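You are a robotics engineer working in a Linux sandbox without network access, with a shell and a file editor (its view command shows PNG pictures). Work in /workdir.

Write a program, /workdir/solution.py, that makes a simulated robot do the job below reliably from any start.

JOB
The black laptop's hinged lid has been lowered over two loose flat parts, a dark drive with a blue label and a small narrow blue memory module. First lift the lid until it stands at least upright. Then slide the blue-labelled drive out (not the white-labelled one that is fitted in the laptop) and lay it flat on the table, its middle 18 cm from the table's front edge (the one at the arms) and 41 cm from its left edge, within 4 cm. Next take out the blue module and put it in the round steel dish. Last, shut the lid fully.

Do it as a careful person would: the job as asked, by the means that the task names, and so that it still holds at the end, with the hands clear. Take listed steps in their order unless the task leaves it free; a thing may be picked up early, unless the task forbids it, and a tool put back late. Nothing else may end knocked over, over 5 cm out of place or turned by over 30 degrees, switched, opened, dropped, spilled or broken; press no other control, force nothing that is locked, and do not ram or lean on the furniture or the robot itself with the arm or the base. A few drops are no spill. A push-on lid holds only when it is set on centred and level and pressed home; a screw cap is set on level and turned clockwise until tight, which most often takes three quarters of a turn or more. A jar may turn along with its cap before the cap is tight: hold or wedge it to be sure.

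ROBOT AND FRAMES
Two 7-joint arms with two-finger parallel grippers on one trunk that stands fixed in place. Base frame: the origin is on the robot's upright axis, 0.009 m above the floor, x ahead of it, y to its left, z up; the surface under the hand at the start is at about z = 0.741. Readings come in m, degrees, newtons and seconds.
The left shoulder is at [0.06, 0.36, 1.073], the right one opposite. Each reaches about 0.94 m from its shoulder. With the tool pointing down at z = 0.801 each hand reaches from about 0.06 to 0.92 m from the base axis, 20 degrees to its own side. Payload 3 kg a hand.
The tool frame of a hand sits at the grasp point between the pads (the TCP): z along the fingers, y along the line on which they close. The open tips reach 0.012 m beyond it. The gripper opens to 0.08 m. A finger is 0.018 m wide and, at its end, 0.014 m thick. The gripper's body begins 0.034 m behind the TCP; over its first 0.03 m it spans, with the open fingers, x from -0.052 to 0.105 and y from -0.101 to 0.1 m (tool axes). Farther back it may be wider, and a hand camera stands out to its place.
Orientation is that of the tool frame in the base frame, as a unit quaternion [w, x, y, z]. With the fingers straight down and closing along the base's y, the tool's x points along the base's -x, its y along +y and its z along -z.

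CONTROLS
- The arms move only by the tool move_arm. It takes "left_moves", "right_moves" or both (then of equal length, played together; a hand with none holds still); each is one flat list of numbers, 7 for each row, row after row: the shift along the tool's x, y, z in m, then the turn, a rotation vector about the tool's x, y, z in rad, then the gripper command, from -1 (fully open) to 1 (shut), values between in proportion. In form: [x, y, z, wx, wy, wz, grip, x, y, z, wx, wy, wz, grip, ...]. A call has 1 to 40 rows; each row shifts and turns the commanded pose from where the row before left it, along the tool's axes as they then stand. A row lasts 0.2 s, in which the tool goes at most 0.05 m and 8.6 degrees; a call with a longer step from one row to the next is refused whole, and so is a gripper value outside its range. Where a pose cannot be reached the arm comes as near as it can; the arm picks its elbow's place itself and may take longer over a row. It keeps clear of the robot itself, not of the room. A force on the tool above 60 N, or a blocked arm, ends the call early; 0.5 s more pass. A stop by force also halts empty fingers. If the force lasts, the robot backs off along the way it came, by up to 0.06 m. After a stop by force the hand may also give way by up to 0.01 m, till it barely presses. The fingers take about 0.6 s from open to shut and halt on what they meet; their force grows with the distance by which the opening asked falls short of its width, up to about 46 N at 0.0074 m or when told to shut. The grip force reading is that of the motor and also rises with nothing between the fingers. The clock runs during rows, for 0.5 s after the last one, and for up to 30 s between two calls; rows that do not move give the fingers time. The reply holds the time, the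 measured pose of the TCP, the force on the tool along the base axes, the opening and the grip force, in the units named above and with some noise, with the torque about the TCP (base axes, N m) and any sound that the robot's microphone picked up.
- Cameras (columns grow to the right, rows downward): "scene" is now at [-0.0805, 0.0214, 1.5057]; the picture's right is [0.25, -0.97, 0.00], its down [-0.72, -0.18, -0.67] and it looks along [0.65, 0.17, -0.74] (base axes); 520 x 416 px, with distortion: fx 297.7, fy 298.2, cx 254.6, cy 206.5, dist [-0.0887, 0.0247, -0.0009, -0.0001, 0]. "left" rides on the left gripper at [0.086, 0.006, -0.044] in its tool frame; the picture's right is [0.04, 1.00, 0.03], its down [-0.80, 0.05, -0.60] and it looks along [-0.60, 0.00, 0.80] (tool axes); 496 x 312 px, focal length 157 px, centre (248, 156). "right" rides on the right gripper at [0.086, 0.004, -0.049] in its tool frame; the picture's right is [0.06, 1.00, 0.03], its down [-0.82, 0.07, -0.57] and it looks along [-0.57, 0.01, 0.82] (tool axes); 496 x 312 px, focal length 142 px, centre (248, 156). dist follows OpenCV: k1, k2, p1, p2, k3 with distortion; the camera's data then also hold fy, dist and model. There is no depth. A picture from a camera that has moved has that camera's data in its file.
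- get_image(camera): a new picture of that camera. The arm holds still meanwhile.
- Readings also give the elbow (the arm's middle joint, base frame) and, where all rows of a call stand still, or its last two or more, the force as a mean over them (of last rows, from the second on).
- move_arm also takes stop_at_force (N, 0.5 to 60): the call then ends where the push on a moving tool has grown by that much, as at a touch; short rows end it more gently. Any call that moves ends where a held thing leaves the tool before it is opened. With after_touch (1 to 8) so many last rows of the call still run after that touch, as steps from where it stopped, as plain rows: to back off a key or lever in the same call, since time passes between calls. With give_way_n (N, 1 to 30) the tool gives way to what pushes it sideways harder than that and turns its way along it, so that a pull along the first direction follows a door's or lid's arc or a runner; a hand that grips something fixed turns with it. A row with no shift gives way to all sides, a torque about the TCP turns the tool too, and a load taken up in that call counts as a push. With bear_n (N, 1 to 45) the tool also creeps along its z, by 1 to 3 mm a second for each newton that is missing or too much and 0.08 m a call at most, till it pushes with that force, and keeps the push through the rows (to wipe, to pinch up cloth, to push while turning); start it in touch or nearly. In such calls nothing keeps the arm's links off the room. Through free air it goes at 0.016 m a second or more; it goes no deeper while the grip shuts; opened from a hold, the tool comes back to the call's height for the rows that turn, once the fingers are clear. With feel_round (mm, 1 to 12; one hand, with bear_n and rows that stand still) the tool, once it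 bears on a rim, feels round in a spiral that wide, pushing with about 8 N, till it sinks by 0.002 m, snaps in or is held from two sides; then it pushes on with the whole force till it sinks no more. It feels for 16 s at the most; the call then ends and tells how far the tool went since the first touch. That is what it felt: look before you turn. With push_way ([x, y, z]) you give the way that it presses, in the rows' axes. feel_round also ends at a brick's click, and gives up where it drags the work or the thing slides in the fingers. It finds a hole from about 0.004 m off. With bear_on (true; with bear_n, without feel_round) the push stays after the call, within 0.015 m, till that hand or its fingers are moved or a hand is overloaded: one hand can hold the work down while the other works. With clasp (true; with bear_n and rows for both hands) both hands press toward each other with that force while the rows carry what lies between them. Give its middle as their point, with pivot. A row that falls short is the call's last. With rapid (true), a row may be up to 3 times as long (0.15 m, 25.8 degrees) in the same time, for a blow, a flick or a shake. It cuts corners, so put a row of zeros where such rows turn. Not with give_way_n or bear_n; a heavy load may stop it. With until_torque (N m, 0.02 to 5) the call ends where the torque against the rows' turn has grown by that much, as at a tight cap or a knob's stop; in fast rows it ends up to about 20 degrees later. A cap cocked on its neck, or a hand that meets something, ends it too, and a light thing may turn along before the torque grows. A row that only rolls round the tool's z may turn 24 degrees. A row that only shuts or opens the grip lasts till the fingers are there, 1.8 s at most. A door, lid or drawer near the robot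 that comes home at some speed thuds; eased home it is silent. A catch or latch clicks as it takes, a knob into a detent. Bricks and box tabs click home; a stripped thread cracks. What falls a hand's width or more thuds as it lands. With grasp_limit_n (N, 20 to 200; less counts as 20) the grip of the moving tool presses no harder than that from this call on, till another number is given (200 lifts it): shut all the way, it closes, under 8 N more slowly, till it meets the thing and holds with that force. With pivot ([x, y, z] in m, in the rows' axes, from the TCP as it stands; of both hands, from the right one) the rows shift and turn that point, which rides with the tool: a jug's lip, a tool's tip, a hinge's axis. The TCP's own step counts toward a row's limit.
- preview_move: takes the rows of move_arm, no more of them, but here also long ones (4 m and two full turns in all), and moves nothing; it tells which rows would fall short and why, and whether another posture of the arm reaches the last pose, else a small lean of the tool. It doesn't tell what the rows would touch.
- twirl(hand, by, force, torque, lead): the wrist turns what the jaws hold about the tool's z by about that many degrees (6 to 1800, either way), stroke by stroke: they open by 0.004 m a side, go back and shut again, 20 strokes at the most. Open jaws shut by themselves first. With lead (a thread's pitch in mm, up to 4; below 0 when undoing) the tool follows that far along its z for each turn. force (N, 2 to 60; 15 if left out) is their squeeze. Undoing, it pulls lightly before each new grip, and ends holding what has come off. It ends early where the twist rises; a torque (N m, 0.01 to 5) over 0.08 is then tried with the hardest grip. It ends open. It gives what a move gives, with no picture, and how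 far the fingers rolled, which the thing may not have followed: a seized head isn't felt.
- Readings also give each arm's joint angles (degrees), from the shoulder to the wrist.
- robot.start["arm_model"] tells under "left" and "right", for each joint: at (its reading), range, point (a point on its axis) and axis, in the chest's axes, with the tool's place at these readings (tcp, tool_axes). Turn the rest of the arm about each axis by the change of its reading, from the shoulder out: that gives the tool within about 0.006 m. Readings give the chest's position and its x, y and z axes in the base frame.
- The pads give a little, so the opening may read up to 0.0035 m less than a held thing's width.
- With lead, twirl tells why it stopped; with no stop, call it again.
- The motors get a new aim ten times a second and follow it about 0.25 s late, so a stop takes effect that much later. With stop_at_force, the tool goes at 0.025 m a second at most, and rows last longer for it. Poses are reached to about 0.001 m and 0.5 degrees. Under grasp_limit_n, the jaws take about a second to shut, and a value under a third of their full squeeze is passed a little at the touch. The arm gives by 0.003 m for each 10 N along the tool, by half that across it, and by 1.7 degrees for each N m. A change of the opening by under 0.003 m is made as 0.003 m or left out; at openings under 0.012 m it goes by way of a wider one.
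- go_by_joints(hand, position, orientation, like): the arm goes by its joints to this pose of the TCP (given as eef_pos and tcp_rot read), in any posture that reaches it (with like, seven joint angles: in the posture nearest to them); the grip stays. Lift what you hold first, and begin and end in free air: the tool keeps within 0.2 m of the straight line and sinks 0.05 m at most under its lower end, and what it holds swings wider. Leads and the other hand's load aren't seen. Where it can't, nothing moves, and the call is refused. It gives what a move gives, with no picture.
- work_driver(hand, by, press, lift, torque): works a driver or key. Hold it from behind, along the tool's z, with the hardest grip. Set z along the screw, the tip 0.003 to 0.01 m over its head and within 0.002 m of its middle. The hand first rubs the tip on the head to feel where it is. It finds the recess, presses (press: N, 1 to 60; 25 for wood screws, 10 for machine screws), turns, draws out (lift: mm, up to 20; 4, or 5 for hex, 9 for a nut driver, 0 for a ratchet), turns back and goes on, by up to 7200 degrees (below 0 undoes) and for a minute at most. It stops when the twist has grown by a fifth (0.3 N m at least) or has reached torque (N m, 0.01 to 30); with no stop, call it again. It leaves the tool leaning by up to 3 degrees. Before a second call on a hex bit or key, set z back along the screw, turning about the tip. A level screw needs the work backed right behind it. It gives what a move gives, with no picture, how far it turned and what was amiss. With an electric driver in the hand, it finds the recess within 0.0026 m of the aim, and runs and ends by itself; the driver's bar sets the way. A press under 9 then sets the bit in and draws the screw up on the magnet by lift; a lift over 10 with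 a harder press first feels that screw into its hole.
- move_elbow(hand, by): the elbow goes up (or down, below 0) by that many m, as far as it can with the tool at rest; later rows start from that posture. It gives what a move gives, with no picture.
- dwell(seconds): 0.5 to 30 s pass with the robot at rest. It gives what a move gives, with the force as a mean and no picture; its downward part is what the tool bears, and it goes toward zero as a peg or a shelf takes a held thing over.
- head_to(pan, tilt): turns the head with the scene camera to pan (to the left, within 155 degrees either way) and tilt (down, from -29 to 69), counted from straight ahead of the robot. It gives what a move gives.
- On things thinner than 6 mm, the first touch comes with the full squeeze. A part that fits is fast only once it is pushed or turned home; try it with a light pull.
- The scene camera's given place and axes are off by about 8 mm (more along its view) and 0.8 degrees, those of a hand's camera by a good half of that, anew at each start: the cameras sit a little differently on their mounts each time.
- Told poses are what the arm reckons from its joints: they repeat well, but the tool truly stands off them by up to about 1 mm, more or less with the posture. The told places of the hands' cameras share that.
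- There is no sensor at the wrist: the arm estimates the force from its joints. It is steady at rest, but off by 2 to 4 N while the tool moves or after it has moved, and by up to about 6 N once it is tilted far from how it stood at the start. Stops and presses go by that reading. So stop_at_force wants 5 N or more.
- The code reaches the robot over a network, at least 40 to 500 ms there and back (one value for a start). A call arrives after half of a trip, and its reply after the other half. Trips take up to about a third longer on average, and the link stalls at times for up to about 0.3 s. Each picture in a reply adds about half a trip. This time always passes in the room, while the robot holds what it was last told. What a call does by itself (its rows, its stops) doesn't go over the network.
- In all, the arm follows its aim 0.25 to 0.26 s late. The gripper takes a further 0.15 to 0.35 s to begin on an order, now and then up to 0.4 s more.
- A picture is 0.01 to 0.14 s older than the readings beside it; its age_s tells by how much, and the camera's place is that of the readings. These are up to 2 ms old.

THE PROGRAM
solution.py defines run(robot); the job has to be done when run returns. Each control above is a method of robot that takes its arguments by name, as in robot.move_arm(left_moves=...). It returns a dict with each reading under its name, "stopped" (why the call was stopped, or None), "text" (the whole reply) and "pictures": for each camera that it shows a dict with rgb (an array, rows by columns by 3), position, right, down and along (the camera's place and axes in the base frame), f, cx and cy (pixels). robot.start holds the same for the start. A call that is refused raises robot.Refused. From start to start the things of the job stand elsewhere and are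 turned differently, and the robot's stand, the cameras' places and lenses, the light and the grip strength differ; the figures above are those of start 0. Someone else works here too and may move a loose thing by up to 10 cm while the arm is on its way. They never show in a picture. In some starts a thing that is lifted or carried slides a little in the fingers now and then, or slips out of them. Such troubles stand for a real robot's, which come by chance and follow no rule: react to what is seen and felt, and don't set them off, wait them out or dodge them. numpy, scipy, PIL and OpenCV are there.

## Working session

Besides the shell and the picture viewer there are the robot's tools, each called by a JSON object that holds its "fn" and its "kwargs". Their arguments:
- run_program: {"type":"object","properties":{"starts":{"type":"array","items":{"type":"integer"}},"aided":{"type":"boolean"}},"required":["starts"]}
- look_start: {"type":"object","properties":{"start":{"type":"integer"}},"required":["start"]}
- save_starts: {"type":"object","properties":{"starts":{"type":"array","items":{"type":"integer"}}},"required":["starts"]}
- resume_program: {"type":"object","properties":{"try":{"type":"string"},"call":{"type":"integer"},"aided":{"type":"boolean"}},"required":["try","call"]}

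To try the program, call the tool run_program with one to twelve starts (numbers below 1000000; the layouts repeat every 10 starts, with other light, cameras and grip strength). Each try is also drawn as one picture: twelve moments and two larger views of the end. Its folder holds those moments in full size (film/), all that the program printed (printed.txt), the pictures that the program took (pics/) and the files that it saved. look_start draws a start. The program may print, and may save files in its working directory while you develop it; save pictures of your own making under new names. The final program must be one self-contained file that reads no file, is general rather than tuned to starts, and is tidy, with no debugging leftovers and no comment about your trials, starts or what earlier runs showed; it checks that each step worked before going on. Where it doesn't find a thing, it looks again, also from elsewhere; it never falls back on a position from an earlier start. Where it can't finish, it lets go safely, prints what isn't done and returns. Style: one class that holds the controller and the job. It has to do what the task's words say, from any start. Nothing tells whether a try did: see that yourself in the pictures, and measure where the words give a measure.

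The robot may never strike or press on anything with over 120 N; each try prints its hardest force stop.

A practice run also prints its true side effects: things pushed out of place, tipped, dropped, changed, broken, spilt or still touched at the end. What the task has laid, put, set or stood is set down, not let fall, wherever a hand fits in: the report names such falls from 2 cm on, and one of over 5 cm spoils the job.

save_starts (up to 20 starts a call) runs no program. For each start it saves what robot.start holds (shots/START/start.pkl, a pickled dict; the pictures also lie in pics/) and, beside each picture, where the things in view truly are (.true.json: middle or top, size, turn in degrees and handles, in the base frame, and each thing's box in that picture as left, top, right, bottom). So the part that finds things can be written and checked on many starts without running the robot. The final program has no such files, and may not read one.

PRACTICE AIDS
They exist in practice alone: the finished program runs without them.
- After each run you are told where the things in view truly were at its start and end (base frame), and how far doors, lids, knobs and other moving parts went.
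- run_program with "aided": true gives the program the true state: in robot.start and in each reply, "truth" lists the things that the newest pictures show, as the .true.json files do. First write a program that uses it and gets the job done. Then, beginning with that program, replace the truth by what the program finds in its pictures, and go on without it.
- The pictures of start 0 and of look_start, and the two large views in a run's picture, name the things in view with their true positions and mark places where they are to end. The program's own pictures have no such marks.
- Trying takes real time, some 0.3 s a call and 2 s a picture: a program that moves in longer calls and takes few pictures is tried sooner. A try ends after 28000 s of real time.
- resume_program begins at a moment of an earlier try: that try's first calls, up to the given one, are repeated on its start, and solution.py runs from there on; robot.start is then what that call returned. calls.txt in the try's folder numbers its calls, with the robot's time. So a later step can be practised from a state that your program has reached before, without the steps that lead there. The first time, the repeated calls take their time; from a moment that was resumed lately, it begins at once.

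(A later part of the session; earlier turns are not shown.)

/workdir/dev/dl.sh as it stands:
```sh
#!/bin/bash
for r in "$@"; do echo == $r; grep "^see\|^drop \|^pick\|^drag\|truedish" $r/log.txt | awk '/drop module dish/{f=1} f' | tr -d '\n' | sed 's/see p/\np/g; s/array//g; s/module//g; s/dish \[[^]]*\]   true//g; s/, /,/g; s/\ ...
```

```bash
cd /workdir && dev/dl.sh runs/025_start74 | cut -c1-260 | head -80; python dev/sm.py runs/025_*
```

```text
== runs/025_start74
drop  dish 0.076
p16  (([0.5185,0.0818,0.7546]),17.7) [[0.518,0.082,0.75],-163.0,0] dish [[0.36,0.143,0.76],-21.0,0]
p17  (([0.5183,0.0815,0.7544]),17.5) [[0.518,0.082,0.75],-163.0,0] dish [[0.36,0.143,0.76],-21.0,0]pick left True tip-0.3 0.0212drop  dish 0.063
p18  (([0.4982,0.0967,0.7621]),2.6) [[0.499,0.098,0.75],-179.0,0] dish [[0.36,0.143,0.76],-21.0,0]
p19  (([0.498 ,0.0965,0.7616]),1.8) [[0.499,0.098,0.75],-179.0,0] dish [[0.36,0.143,0.76],-21.0,0]pick left False tip24.0 0.03
p20  (([0.4979,0.0967,0.7616]),1.8) [[0.499,0.098,0.75],-179.0,0] dish [[0.36,0.143,0.76],-21.0,0]
p21  (([0.4978,0.0964,0.7616]),1.4) [[0.499,0.098,0.75],-179.0,0] dish [[0.36,0.143,0.76],-21.0,0]pick left False tip18.8 0.03
p22  (([0.4978,0.0963,0.7616]),1.8) [[0.499,0.098,0.75],-179.0,0] dish [[0.36,0.143,0.76],-21.0,0]
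p23  (([0.498 ,0.0962,0.7616]),2.0) [[0.499,0.098,0.75],-179.0,0] dish [[0.36,0.143,0.76],-21.0,0]pick left False tip23.1 0.03
p24  (([0.4978,0.0962,0.7615]),1.4) [[0.499,0.098,0.75],-179.0,0] dish [[0.36,0.143,0.76],-21.0,0]
p25  (([0.4978,0.0963,0.7615]),1.4) [[0.499,0.098,0.75],-179.0,0] dish [[0.36,0.143,0.76],-21.0,0]pick left False tip18.8 0.03
p26  (([0.4979,0.096 ,0.7616]),2.1) [[0.499,0.098,0.75],-179.0,0] dish [[0.36,0.143,0.76],-21.0,0]
p27  (([0.4977,0.0968,0.7615]),1.2) [[0.499,0.098,0.75],-179.0,0] dish [[0.36,0.143,0.76],-21.0,0]pick left False tip23.2 0.03
p28  (([0.498 ,0.0962,0.7617]),1.5) [[0.499,0.098,0.75],-179.0,0] dish [[0.36,0.143,0.76],-21.0,0]
p29  (([0.4977,0.0964,0.7615]),1.4) [[0.499,0.098,0.75],-179.0,0] dish [[0.36,0.143,0.76],-21.0,0]pick left False tip19.7 0.03
p30  (([0.4979,0.0966,0.7616]),1.6) [[0.499,0.098,0.75],-179.0,0] dish [[0.36,0.143,0.76],-21.0,0]
p31  (([0.4977,0.0965,0.7616]),1.4) [[0.499,0.098,0.75],-179.0,0] dish [[0.36,0.143,0.76],-21.0,0]pick left False tip22.6 0.0298
p32  (([0.4979,0.0964,0.7616]),1.3) [[0.499,0.098,0.75],-179.0,0] dish [[0.36,0.143,0.76],-21.0,0]
p33  (([0.4977,0.0966,0.7616]),1.8) [[0.499,0.098,0.75],-179.0,0] dish [[0.36,0.143,0.76],-21.0,0]pick left False tip19.0 0.03
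p34  (([0.4976,0.0965,0.7616]),1.4) [[0.499,0.098,0.75],-179.0,0] dish [[0.36,0.143,0.76],-21.0,0]
p35  (([0.4978,0.0963,0.7617]),1.9) [[0.499,0.098,0.75],-179.0,0] dish [[0.36,0.143,0.76],-21.0,0]pick left False tip22.2 0.03
p36  (([0.4977,0.0963,0.7616]),1.9) [[0.499,0.098,0.75],-179.0,0] dish [[0.36,0.143,0.76],-21.0,0]
p37  (([0.4976,0.0965,0.7616]),1.4) [[0.499,0.098,0.75],-179.0,0] dish [[0.36,0.143,0.76],-21.0,0]pick left False tip18.6 0.03
p38  (([0.4976,0.0967,0.7617]),1.8) [[0.499,0.098,0.75],-179.0,0] dish [[0.36,0.143,0.76],-21.0,0]
p39  (([0.4976,0.0966,0.7617]),1.4) [[0.499,0.098,0.75],-179.0,0] dish [[0.36,0.143,0.76],-21.0,0]pick left False tip23.3 0.03
p40  (([0.4978,0.0961,0.7617]),1.5) [[0.499,0.098,0.75],-179.0,0] dish [[0.36,0.143,0.76],-21.0,0]
p41  (([0.4978,0.0965,0.7615]),1.2) [[0.499,0.098,0.75],-179.0,0] dish [[0.36,0.143,0.76],-21.0,0]pick left False tip19.7 0.03
p42  (([0.4977,0.0964,0.7616]),1.8) [[0.499,0.098,0.75],-179.0,0] dish [[0.36,0.143,0.76],-21.0,0]
p43  (([0.4978,0.0965,0.7616]),1.8) [[0.499,0.098,0.75],-179.0,0] dish [[0.36,0.143,0.76],-21.0,0]pick left False tip23.7 0.03

62: Ir14 pin11.9 sw6N sw4N Il100 pkr10.7 ok pkl7.7 DROP(dish0.089) SLIP pkl-0.4 DROP(dish0.067) SLIP DRAG pkl-0.6 DROP(dish0.022) SLIP pkl23.6FAIL(w0.0299) Il100 pin5.4 sw4N Il8 shut18.7 Il-1
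63: Ir13 pin12.7 sw3N sw3N Ir98(e[-4.2, -4.6, -0.4, -2.5] p6) pkr12.0 SLIP pkr0.0 ok pkl8.6 DROP(dish0.081) SLIP pkl0.4 DROP(dish0.058) SLIP pkl0.5 DROP(dish0.036) SLIP pkl4.5 ok pkl4.6 ok Ir99 pin5.9 sw4N Ir8 shut11.1 Ir-1
70: Il14 pin10.9 sw3N sw7N Il97 pkl11.6 ok pkl7.3 DROP(dish0.081) SLIP pkl-0.4 DROP(dish0.056) SLIP pkl-0.2 DROP(dish0.032) SLIP pkl4.2 ok Il97 pin5.0 sw3N Il10 shut7.5 Il-1
73: Ir14 pin11.8 sw4N sw5N Ir100 pkr11.3 ok pkl8.1 DROP(dish0.08) SLIP pkl0.2 DROP(dish0.062) SLIP pkl0.1 DROP(dish0.026) SLIP pkl4.3 ok pkl4.1 ok pkl4.3 ok pkl4.0 ok Ir100 pin5.6 sw3N Ir8 shut14.8 Ir-1
74: Il16 pin11.8 sw1N sw5N Il97 pkr10.6 ok pkl8.2 SLIP pkl10.9 DROP(dish0.076) SLIP pkl-0.3 DROP(dish0.063) SLIP pkl24.0FAIL(w0.03) pkl18.8FAIL(w0.03) pkl23.1FAIL(w0.03) pkl18.8FAIL(w0.03) pkl23.2FAIL(w0.03) pkl19.7FAIL(w0.03) pkl22.6FAIL(w0.0298) pkl19.0FAIL(w0.03) pkl22.2FAIL(w0.03) pkl18.6FAIL(w0.03) pkl23.3FAIL(w0.03) pkl19.7FAIL(w0.03) pkl23.7FAIL(w0.03)
77: Il15 pin11.7 sw7N sw5N Il101 pkr12.2 ok pkl8.0 DROP(dish0.083) SLIP pkl0.2 DROP(dish0.056) SLIP pkl0.3 DROP(dish0.046) SLIP pkl23.0 ok Il101 pin5.7 sw6N Il8 shut17.2 Il0
```

```bash
cd /workdir && sed -n 1,560p dev/main.py
```

```text
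"""Open the laptop, take out the loose drive and the blue memory module, and shut the lid again.

The laptop is light and its hinge can be stiff, so one hand pins the base while the other works the
lid. Things are found by fitting their shapes to the pictures; heights are found by touch.
Lengths are in m and angles in degrees, all in the robot's base frame.
"""
from itertools import product
from types import SimpleNamespace

import cv2
import numpy as np
from scipy import ndimage
from scipy.optimize import least_squares
from scipy.spatial.transform import Rotation

UP = np.array([0.0, 0.0, 1.0])

# The robot.
SIDE = {"left": 1, "right": -1}
SHOULDER = {hand: np.array([0.06, 0.36 * side, 1.073]) for hand, side in SIDE.items()}
TIP = 0.012                                         # from the TCP to the finger tips
WRIST = 0.21                                        # from the TCP back to the wrist
FOLDED = 0.31                                       # the arm cannot fold the wrist closer to the shoulder
OPEN = 0.08
CREEP = 0.0012                                      # length of a row where a touch is expected
GIVE = 0.0004                                       # how far a finger gives way for each newton
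USUAL_POSTURE = [15, 25, 0, 110, -20, 35, -45]
CAMERA_UP_POSTURE = [20, 20, 15, 125, -110, 45, -35]
ROUGH_TABLE_HEIGHT = 0.741                          # used until the table has been touched

# The things. Outlines are boxes: from and to along [away from the hinge, left, thickness].
HINGE_HEIGHT = 0.017
BASE_DEPTH, RIM_HEIGHT = 0.1984, 0.014
LID_LENGTH, LID_THICKNESS, HALF_WIDTH = 0.195, 0.0062, 0.150
SHUT_HEIGHT = HINGE_HEIGHT + LID_THICKNESS
BASE_BOX = np.array([[0.0, -HALF_WIDTH, 0.002], [BASE_DEPTH, HALF_WIDTH, RIM_HEIGHT]])
LID_BOX = np.array([[0.002, -HALF_WIDTH, 0.0], [LID_LENGTH, HALF_WIDTH, LID_THICKNESS]])
DISH_RADIUS, DISH_HEIGHT, DISH_FLOOR = 0.058, 0.022, 0.004
DISH_PROFILE = (0.038, 0.049, 0.062), (DISH_FLOOR, DISH_HEIGHT, DISH_HEIGHT)      # radii, with a margin, and heights
BY_DISH = 0.1                                       # a part this close to the dish's middle may lean on its rim
# blue, blue_share: size of the blue area, and how much of it is blue at the least;
# seat: height of what the part lies on in the laptop;
# lowest: how far down the finger tips may go there without taking hold of what is fitted below;
# release: the opening with which it is let go, small enough for the fingers not to wedge in the dish.
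DRIVE = SimpleNamespace(name="drive", blue=(0.080, 0.060), blue_share=0.35, width=0.070, thickness=0.007,
                        seat=0.010, lowest=0.0112, opening=OPEN, release=OPEN, squeeze=40, within=0.02)
MODULE = SimpleNamespace(name="module", blue=(0.068, 0.022), blue_share=0.06, width=0.022, thickness=0.002,
                         seat=0.007, lowest=0.0, opening=0.036, release=0.03, squeeze=25, within=0.021)

# The job.
DRIVE_FROM_FRONT, DRIVE_FROM_LEFT = 0.18, 0.41
NEARLY_SHUT, HALF_OPEN, UPRIGHT, WIDE_OPEN = 24, 48, 90, 100
PIN_FORCE = 45
# Where the base is pinned: hooked over the front rim, or on the bare floor just behind it.
RIM = SimpleNamespace(from_hinge=0.196, height=0.015, lean=55, opening=OPEN)
FLOOR = SimpleNamespace(from_hinge=0.167, height=0.006, lean=42, opening=0.016)


# ---------------------------------------------------------------- geometry

def unit(vector):
    return vector / np.linalg.norm(vector)


def between(first, second, angle):
    """The direction that lies `angle` from `first` toward `second`, which is square to it."""
    return first * np.cos(np.radians(angle)) + second * np.sin(np.radians(angle))


def heading(angle):
    return np.array([np.cos(np.radians(angle)), np.sin(np.radians(angle)), 0.0])


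def bearing(vector):
    return np.degrees(np.arctan2(vector[1], vector[0]))


def nearest_yaw(yaw, wanted):
    """Of the two ways along a line, the one nearer to `wanted`."""
    return wanted + (yaw - wanted + 90) % 180 - 90


def easiest_yaw(hand, place, yaw):
    return nearest_yaw(yaw, bearing(place - SHOULDER[hand]) - 15 * SIDE[hand])


def apart(first, second):
    """The distance between two places, seen from above."""
    return np.hypot(first[0] - second[0], first[1] - second[1])


def tool_axes(fingers, closing):
    return np.column_stack([np.cross(closing, fingers), closing, fingers])


def pointing_down(yaw, lean=0):
    """Tool axes with the camera looking toward `yaw` and the fingers leaning that way."""
    return tool_axes(between(-UP, heading(yaw), lean), heading(yaw + 90))


def within_fold(hand, position, axes):
    """Tool axes for a place close to the shoulder: tipped just enough to keep the wrist farther out."""
    lacking = np.clip(FOLDED - apart(position - WRIST * axes[:, 2], SHOULDER[hand]), 0, WRIST / 2)
    tipping = np.arcsin(lacking / WRIST) * unit(np.cross(UP, position - SHOULDER[hand]))
    return Rotation.from_rotvec(tipping).as_matrix() @ axes


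def level_grid(centre, span, cell):
    steps = np.arange(-span, span, cell)
    x, y = np.meshgrid(steps, steps)
    return centre + np.stack([x, y, 0 * x], -1)


def enclosing_rectangle(points):
    """Middle, (length, width) and yaw of the smallest rectangle round level points."""
    middle, size, yaw = cv2.minAreaRect((1000 * points[:, :2]).astype(np.float32))
    return np.array(middle) / 1000, np.sort(size)[::-1] / 1000, yaw + 90 * (size[1] > size[0])


# ---------------------------------------------------------------- pictures

def make_view(picture):
    """A white-balanced picture with its camera and its colour classes."""
    rgb = cv2.GaussianBlur(np.asarray(picture["rgb"], np.float32), (0, 0), 0.6) + 1
    pale = rgb[(np.ptp(rgb, axis=2) < 0.3 * rgb.max(axis=2)) & (rgb.max(axis=2) < 235)]
    white = np.median(pale[pale.sum(1) >= np.percentile(pale.sum(1), 90)], axis=0)
    r, g, b = (rgb * white.mean() / white).transpose(2, 0, 1)
    redness = (r - g) / (r + g + 30)
    glare_or_purple = (r > 0.7 * white.mean()) | (redness > 0.025)
    return SimpleNamespace(
        r=r, g=g, b=b, white=white.mean(), redness=redness,
        wood=(redness > 0.11) & (r - b > 0.2 * (r + b + 30)),
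        blueness=np.minimum(2.5 * (b - g) / (b + g + 30), (b - r) / (b + r + 30)) * ~glare_or_purple,
        place=np.array(picture["position"]),
        axes=np.array([picture["right"], picture["down"], picture["along"]]),
        focal=np.array([picture["f"], picture.get("fy", picture["f"])]),
        centre=np.array([picture["cx"], picture["cy"]]) - 0.5,
        lens=picture.get("dist", np.zeros(5)))


def remounted(view, tool, error):
    """The view with its camera shifted (m) and turned (rad) by `error`, given in the tool's axes."""
    turn = Rotation.from_rotvec(tool @ error[3:]).as_matrix()
    return SimpleNamespace(**{**vars(view), "place": view.place + tool @ error[:3], "axes": view.axes @ turn.T})


def project(view, points):
    local = (points - view.place) @ view.axes.T
    depth = np.maximum(local[..., 2], 1e-4)
    x, y = local[..., 0] / depth, local[..., 1] / depth
    k1, k2, p1, p2, k3 = view.lens
    rr = np.minimum(x * x + y * y, 2.5)
    radial = 1 + rr * (k1 + rr * (k2 + rr * k3))
    bent = [x * radial + 2 * p1 * x * y + p2 * (rr + 2 * x * x), y * radial + 2 * p2 * x * y + p1 * (rr + 2 * y * y)]
    return np.stack(bent, -1) * view.focal + view.centre


def sample(image, pixels):
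    pixels = np.clip(pixels, -100, 10000).astype(np.float32)
    return cv2.remap(np.asarray(image, np.float32), pixels, None, cv2.INTER_LINEAR)


def project_edges(view, points, along, outward):
    """Pixels of points on edges, their outward normals in the picture, and which are in view."""
    pixels = project(view, points)
    tangents = project(view, points + 1e-4 * along) - pixels
    normals = tangents[:, ::-1] * [1, -1] / (np.linalg.norm(tangents, axis=1, keepdims=True) + 1e-12)
    normals *= np.sign((normals * (project(view, points + 1e-4 * outward) - pixels)).sum(1, keepdims=True))
    return pixels, normals, ((pixels > 3) & (pixels < np.array(view.r.shape[::-1]) - 4)).all(1)


def fit_outline(outline, guess, spread, contrast, inside, outside, reaches):
    """Adjust parameters until outline(parameters) lies on the picture's edges.

    An edge is where `contrast` rises from class `inside` to class `outside`; it is sought within each of
    `reaches` (pixels) in turn. Returns the parameters, the points that lie on an edge and those in view.
    """
    change = np.zeros(len(guess))
    for reach in reaches:
        pixels, normals, visible = outline(guess + change * spread)
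        offsets = np.arange(-reach - 3, reach + 3.1, 0.25)
        across = pixels[:, None] + offsets[:, None] * normals[:, None]
        rise = ndimage.gaussian_filter1d(sample(contrast, across), 4, order=1, mode="nearest")[:, 12:-12]
        rise *= (sample(inside, across)[:, :-24] > 0.5) & (sample(outside, across)[:, 24:] > 0.5)
        offset = offsets[12 + rise.argmax(1)]
        found = visible & (rise.max(1) > 0.5) & (np.abs(offset) < reach)
        edges = pixels + offset[:, None] * normals

        def misses(trial):
            return ((outline(guess + trial * spread)[0] - edges) * normals).sum(1)

        def cost(trial):
            miss = misses(trial)[found] / max(0.6, reach / 5)
            return np.r_[2 * np.sign(miss) * np.sqrt(np.log1p(miss ** 2)), trial]

        change = least_squares(cost, change, max_nfev=15).x
    return guess + change * spread, found & (np.abs(misses(change)) < 1.5), visible


def best_match(marks, grid, template, yaws):
    """Score, place and yaw at which template(along, across) best matches marks on a level grid."""
    cell = grid[0, 1, 0] - grid[0, 0, 0]
    steps = cell * np.arange(-round(0.085 / cell), round(0.085 / cell) + 1)
    x, y = np.meshgrid(steps, steps)
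    matches = []
    for yaw in yaws:
        kernel = template(between(x, y, yaw), between(y, -x, yaw))
        scores = cv2.filter2D(marks, -1, kernel / kernel[kernel > 0].sum(), borderType=cv2.BORDER_CONSTANT)
        matches.append((scores.max(), grid.reshape(-1, 3)[scores.argmax()], yaw))
    return max(matches, key=lambda match: match[0])


# ---------------------------------------------------------------- finding things (None: not found)

def find_mount_error(view, position, tool):
    """How a hand camera sits off its told place, from the open finger tips seen against the table."""
    edges = [[[0.009, side * y, 0.0097], [0, 1, 0], [0, 0, 1]]
             for side in (-1, 1) for y in np.linspace(0.042, 0.051, 10)]
    edges += [[[0.009, side * 0.0538, z], [0, 0, 1], [0, side, 0]]
              for side in (-1, 1) for z in np.linspace(-0.002, 0.007, 10)]
    points, along, outward = np.array(edges).transpose(1, 0, 2) @ tool.T
    error, on_edge, _ = fit_outline(
        lambda error: project_edges(remounted(view, tool, error), position + points, along, outward),
        np.zeros(6), np.repeat([0.004, 0.006], 3), view.r - view.b, ~view.wood, view.wood, (26, 16, 8, 3))
    return error if on_edge.reshape(4, -1).sum(1).min() >= 6 else None


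def table_top(view):
    """The table's pixels, told strictly from a brownish floor."""
    return view.redness > 0.7 * np.percentile(view.redness, 95)


def find_table_roughly(view, height):
    """x, y and yaw of the table's front left corner."""
    grid = level_grid(np.array([0.65, 0.1, height]), 0.6, 0.004)
    top = ndimage.binary_opening(sample(table_top(view), project(view, grid)) > 0.5, iterations=3)
    labels, count = ndimage.label(top)
    if count == 0:
        return None
    points = grid[labels == 1 + np.bincount(labels.ravel())[1:].argmax()]
    yaw = (enclosing_rectangle(points)[2] + 45) % 90 - 45
    deep, left = heading(yaw), heading(yaw + 90)
    return np.r_[((points @ deep).min() * deep + (points @ left).max() * left)[:2], yaw]


def fit_table(view, guess, height):
    """The table's front left corner, from its two edges seen from above."""
    steps = np.linspace(0.05, 0.5, 30)[:, None]

    def outline(corner):
        deep, left = np.tile(heading(corner[2]), (30, 1)), np.tile(heading(corner[2] + 90), (30, 1))
        points = np.r_[corner[:2], height] + np.r_[-steps * left, steps * deep]
        return project_edges(view, points, np.r_[left, deep], np.r_[-deep, left])

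    top = table_top(view)
    corner, on_edge, _ = fit_outline(outline, guess, np.array([0.05, 0.05, 5]), view.g - view.r, top, ~top, (40, 12, 4))
    return corner if on_edge.reshape(2, -1).sum(1).min() >= 12 else None


def find_bare_spot(view, near):
    """A place on the table with room round it for the open fingers."""
    grid = level_grid(near, 0.25, 0.005)
    bare = ndimage.binary_closing(sample(table_top(view), project(view, grid)) > 0.5)
    room = np.minimum(0.005 * ndimage.distance_transform_edt(bare), 0.14)
    return grid.reshape(-1, 3)[(room - 0.2 * np.linalg.norm(grid - near, axis=2)).argmax()]


# Points on the long edges of a unit box, the edges' directions, and the normals of the faces beside them.
BOX_EDGES = np.array(
    [[[u, a, b], [1, 0, 0], [0, 2 * a - 1, 0], [0, 0, 2 * b - 1]]
     for u in np.linspace(0.08, 0.92, 16) for a in (0, 1) for b in (0, 1)]
    + [[[a, u, b], [0, 1, 0], [2 * a - 1, 0, 0], [0, 0, 2 * b - 1]]
       for u in np.linspace(0.05, 0.95, 24) for a in (0, 1) for b in (0, 1)]).transpose(1, 0, 2)


def laptop_boxes(laptop, height):
    """Origin, axes and box of base and lid, for a laptop given as x and y of the hinge, yaw and lid angle."""
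    foot, front, left = np.r_[laptop[:2], height], -heading(laptop[2]), heading(laptop[2] + 90)
    lid_axes = np.array([between(front, UP, laptop[3]), left, between(front, UP, laptop[3] + 90)])
    return (foot, np.array([front, left, UP]), BASE_BOX), (foot + HINGE_HEIGHT * UP, lid_axes, LID_BOX)


def laptop_outline(view, laptop, height):
    """The edges of base and lid that are seen against the background."""
    base, lid = laptop_boxes(laptop, height)
    shares, along, face, next_face = BOX_EDGES
    pieces = []
    for (origin, axes, box), (other_origin, other_axes, other_box) in ((base, lid), (lid, base)):
        points = origin + (box[0] + shares * (box[1] - box[0])) @ axes
        rays = points - view.place
        pixels, normals, visible = project_edges(view, points, along @ axes, (face + next_face) @ axes)
        on_contour = (rays * (face @ axes)).sum(1) * (rays * (next_face @ axes)).sum(1) < 0
        walls = other_box + [[-0.003, 0, -0.004], [0, 0, 0.004]] - other_axes @ (view.place - other_origin)
        crossings = walls[:, None] / (rays @ other_axes.T + 1e-12)
        past_other = crossings.min(0).max(1) > crossings.max(0).min(1)
        pieces.append((pixels, normals, visible & on_contour & past_other))
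    return [np.concatenate(piece) for piece in zip(*pieces)]


def fit_laptop(view, guess, height, lid_spread):
    """The laptop near a guess, and the share of its outline that lies on edges in the picture."""
    laptop, on_edge, visible = fit_outline(
        lambda laptop: laptop_outline(view, laptop, height), guess, np.array([0.02, 0.02, 8, lid_spread]),
        view.r - 0.7 * view.b, ~view.wood & (view.r < 0.75 * view.white), view.wood | (view.r > 0.6 * view.white),
        (14, 6, 3))
    return laptop, on_edge.sum() / max(visible.sum(), 60)


def search_laptop(view, around, height, span, turn, lid_angles):
    """The laptop anywhere within `span` and `turn` of x, y and yaw in `around`."""
    dark = np.where(~view.wood & (view.g < 0.5 * view.white), 1.0, -1.0)

    def covered_dark(laptop):
        cover = np.zeros(dark.shape, np.uint8)
        for origin, axes, box in laptop_boxes(laptop, height):
            corners = project(view, origin + np.array(list(product(*box.T))) @ axes)
            cv2.fillConvexPoly(cover, cv2.convexHull(np.int32(corners.clip(-3000, 3000).round())), 1)
        return dark[cover > 0].sum()

    def with_best_lid(base):
        return max((np.r_[base[:3], lid] for lid in lid_angles), key=covered_dark)

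    shifts = np.arange(-span, span + 0.01, 0.03)
    guesses = [with_best_lid(around[:3] + change) for change in product(shifts, shifts, range(-turn, turn + 1, 15))]
    guesses.sort(key=covered_dark, reverse=True)
    fits = []
    while guesses and len(fits) < 8:
        rough, _ = fit_laptop(view, guesses[0], height, 10)
        fits.append(fit_laptop(view, with_best_lid(rough), height, 5))
        guesses = [guess for guess in guesses if apart(guess, guesses[0]) > 0.02]
    laptop, share = max(fits, key=lambda fit: fit[1])
    return laptop if share > 0.55 else None


def find_dish(view, around, span):
    """The dish's middle; `around` lies at the height of its rim."""
    def template(x, y):
        return np.where(np.hypot(x, y) < DISH_RADIUS, 1.0, -1.0 * (np.hypot(x, y) < 1.42 * DISH_RADIUS))

    def rim(circle):
        outward = np.array([heading(angle) for angle in range(0, 360, 6)])
        return project_edges(view, np.r_[circle[:2], around[2]] + circle[2] * outward, np.cross(UP, outward), outward)

    grid = level_grid(around, span, 0.002)
    steel = np.where(view.wood, -1.0, (view.r > 0.22 * view.white) & (view.blueness < 0.1))
    score, middle, _ = best_match(sample(steel, project(view, grid)), grid, template, [0])
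    circle, on_edge, _ = fit_outline(rim, np.r_[middle[:2], DISH_RADIUS], np.array([0.01, 0.01, 0.001]),
                                     100 * view.redness, ~view.wood, view.wood, (10, 3))
    if score < 0.85 or on_edge.mean() < 0.35 or abs(circle[2] / DISH_RADIUS - 1) > 0.1:
        return None
    return np.r_[circle[:2], around[2]]


def find_part(view, part, around, span, others):
    """Middle and yaw of a part's blue area, away from the `others`; `around` lies at the height of its top."""
    def beyond(along, across):
        return np.maximum(0.5 * (np.abs(along) - part.blue[0] / 2), np.abs(across) - part.blue[1] / 2)

    def template(along, across):
        outside = beyond(along, across)
        return (outside < 0.001) - 2.5 * ((outside > 0.005) & (outside < 0.018))

    def gap(points, middle, yaw):
        return beyond((points - middle) @ heading(yaw), (points - middle) @ heading(yaw + 90))

    def misfit(rectangle):
        return np.abs(np.log(rectangle[1] / part.blue + 1e-6)).max()

    grid = level_grid(around, span, 0.002)
    blue = sample(np.clip(view.blueness / 0.1 - 0.7, 0, 1), project(view, grid))
    blue[np.linalg.norm(grid - view.place, axis=2) > 0.31] = 0          # too far off to be told from other things
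    for other in others:
        blue[np.linalg.norm(grid - other, axis=2) < 0.06] = 0
    for _ in range(4):
        score, middle, yaw = best_match(blue, grid, template, range(0, 180, 5))
        if score < 0.04:
            break
        patch = level_grid(middle, 0.07, 0.0005)
        blueness = ndimage.grey_opening(sample(view.blueness, project(view, patch)), 4)
        near = blueness * (gap(patch, middle, yaw) < 0.009)
        areas = [patch[near > least] for least in (0.2, 0.15, 0.1, 0.06) if near.max() > least]
        best = min(map(enclosing_rectangle, areas), key=misfit, default=None)
        if best is not None and misfit(best) < 0.3:
            found = np.r_[best[0], around[2]], best[2]
            inside, border = gap(patch, *found) < 0, np.abs(gap(patch, *found) - 0.007) < 0.002
            seen_not_blue = (blueness < 0.1) & (sample(np.ones_like(view.r), project(view, patch)) > 0.5)
            if np.mean(blueness[inside] > 0.1) > part.blue_share and np.mean(seen_not_blue[border]) > 0.8:
                return found
        blue[np.linalg.norm(grid - middle, axis=2) < 0.045] = 0
    return None


class LaptopJob:
    """The controller and the job. A step that cannot be done raises RuntimeError."""

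    def __init__(self, robot):
        self.robot = robot
        self.readings = robot.start
        self.opening = {hand: OPEN for hand in SIDE}
        self.mount_error = {}
        self.table = ROUGH_TABLE_HEIGHT
        self.laptop = None                          # x and y of the hinge's middle, yaw, lid angle
        self.lid_force = 0.0                        # what the hinge was last felt to need
        self.dish = None
        self.drive_goal = None
        self.seen_at = {}
        self.held = None                            # which hand holds which part, and how

    # ------------------------------------------------------------ controller

    def pose(self, hand):
        w, x, y, z = self.readings[hand + "_tcp_rot"]
        return np.array(self.readings[hand + "_eef_pos"]), Rotation.from_quat([x, y, z, w]).as_matrix()

    def force(self, hand):
        return np.array(self.readings[hand + "_ft_force"])

    def tip_height(self, hand):
        return self.pose(hand)[0][2] - TIP - self.table

    def above(self, place, height):
        return np.array([place[0], place[1], self.table + height])

    def rows(self, hand, poses, step=0.045, turn_step=8):
        """Rows of move_arm that lead the hand in straight lines through (position, axes) poses."""
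        position, axes = self.pose(hand)
        rows = []
        for target, target_axes in poses:
            shift = target - position
            turn = Rotation.from_matrix(axes.T @ within_fold(hand, target, target_axes)).as_rotvec()
            count = 1 + int(max(np.linalg.norm(shift) / step, np.degrees(np.linalg.norm(turn)) / turn_step))
            for _ in range(count):
                rows.append([*(axes.T @ shift / count), *(turn / count), 1 - 2 * self.opening[hand] / OPEN])
                axes = axes @ Rotation.from_rotvec(turn / count).as_matrix()
            position = target
        return np.array(rows)

    def play(self, hand, rows, **options):
        """Run rows; returns why they were stopped, or None."""
        for first in range(0, len(rows), 40):
            moves = {hand + "_moves": rows[first:first + 40].ravel().tolist()}
            self.readings = self.robot.move_arm(**moves, **options)
            if self.readings["stopped"]:
                return self.readings["stopped"]
        return None

    def move(self, hand, *poses, step=0.045, **options):
        return self.play(hand, self.rows(hand, poses, step), **options)

    def shift(self, hand, by, step=0.02, **options):
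        position, axes = self.pose(hand)
        return self.move(hand, (position + by, axes), step=step, **options)

    def stand(self, hand, count, **options):
        return self.play(hand, np.tile([0, 0, 0, 0, 0, 0, 1 - 2 * self.opening[hand] / OPEN], (count, 1)), **options)

    def travel(self, hand, *poses, step=0.045):
        """Move through free air and make sure of having arrived."""
        stopped = self.move(hand, *poses, step=step)
        if not stopped and np.linalg.norm(self.pose(hand)[0] - poses[-1][0]) > 0.003:
            stopped = self.move(hand, poses[-1], step=0.02)
        if stopped or np.linalg.norm(self.pose(hand)[0] - poses[-1][0]) > 0.02:
            raise RuntimeError(f"the {hand} hand did not get where it had to ({stopped or 'out of reach'})")

    def change_posture(self, hand, pose, posture):
        """Take up a posture at a pose or, where the arm finds no way there, higher and more to its own side."""
        x, y, z, w = Rotation.from_matrix(pose[1]).as_quat().tolist()
        for aside, higher in ((0, 0), (0.06, 0.03), (0.12, 0), (0, 0.08), (0.2, 0.08)):
            position = pose[0] + [0, aside * SIDE[hand], higher]
            try:
                self.readings = self.robot.go_by_joints(
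                    hand=hand, position=position.tolist(), orientation=[w, x, y, z], like=posture)
            except self.robot.Refused:
                continue
            if self.readings["stopped"]:
                raise RuntimeError(f"the {hand} arm was stopped ({self.readings['stopped']})")
            return
        raise RuntimeError(f"the {hand} arm found no way to turn its hand over")

    def touch_down(self, hand, lowest, force=6):
        """Lower the finger tips slowly, to the height `lowest` at most; tells whether they met something.

        The force reading wanders, so a stop counts only if the next one comes at the same height.
        """
        last_stop = np.inf
        for _ in range(6):
            stopped = self.shift(hand, (lowest - self.tip_height(hand)) * UP, step=CREEP, stop_at_force=force)
            if not stopped or "left the tool" in stopped:
                return self.tip_height(hand) > last_stop - 0.001
            if self.tip_height(hand) > last_stop - 0.001:
                break
            last_stop = self.tip_height(hand)
        return True

    def grip(self, hand, opening, **options):
        self.opening[hand] = opening
        self.stand(hand, 4, **options)

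    def rest_pose(self, hand):
        return self.above([0.42, 0.40 * SIDE[hand]], 0.33), pointing_down(0)

    def rest(self, hand):
        """Rise, and go to the hand's own side, out of the other's way and the scene camera's view."""
        position, axes = self.pose(hand)
        if np.linalg.norm(position - self.rest_pose(hand)[0]) > 0.02:
            self.opening[hand] = OPEN
            risen = np.r_[position[0] - 0.03, position[1], max(position[2], self.table + 0.15)]
            self.travel(hand, (risen, axes), self.rest_pose(hand))

    def look(self, camera):
        view = make_view(self.robot.get_image(camera=camera)["pictures"][camera])
        if camera in self.mount_error:
            view = remounted(view, self.pose(camera)[1], self.mount_error[camera])
        return view

    # ------------------------------------------------------------ getting to know the table

    def survey(self):
        for hand in SIDE:
            self.rest(hand)
        view, corner = self.look_over_table()
        spot = find_bare_spot(view, self.on_table(corner, DRIVE_FROM_FRONT, DRIVE_FROM_LEFT))
        self.feel_table("right", spot)
        self.calibrate_camera("right", spot)
        self.rest("right")
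        self.calibrate_camera("left", spot)
        self.measure_table_edges("left", corner)

    def on_table(self, corner, from_front, from_left, height=0.0):
        return self.above(corner, height) + from_front * heading(corner[2]) - from_left * heading(corner[2] + 90)

    def look_over_table(self):
        """Rough places of laptop and dish; returns the view and the table's corner."""
        for pan, tilt in ((8, 50), (18, 42), (-4, 46)):
            self.robot.head_to(pan=pan, tilt=tilt)
            view = self.look("scene")
            corner = find_table_roughly(view, self.table)
            if corner is None:
                continue
            around = np.r_[self.on_table(corner, 0.5, 0.38)[:2], corner[2]]
            self.laptop = search_laptop(view, around, self.table, 0.27, 45, [15])
            self.dish = find_dish(view, self.on_table(corner, 0.35, 0.35, DISH_HEIGHT), 0.4)
            if self.laptop is not None and self.dish is not None:
                return view, corner
        raise RuntimeError("the table, the laptop and the dish were not all found")

    def feel_table(self, hand, spot):
        down = pointing_down(0)
        self.travel(hand, (self.above(spot, 0.15), down), (self.above(spot, 0.035 + TIP), down))
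        if not self.touch_down(hand, -0.03):
            raise RuntimeError("the table was not felt")
        self.table += self.tip_height(hand)

    def calibrate_camera(self, hand, spot):
        self.travel(hand, (self.above(spot, 0.1), pointing_down(0)))
        for height, yaw in ((0.05, 0), (0.07, 20), (0.045, -20), (0.09, 0)):
            self.travel(hand, (self.above(spot, height), pointing_down(yaw)))
            error = find_mount_error(self.look(hand), *self.pose(hand))
            if error is not None:
                self.mount_error[hand] = error
```

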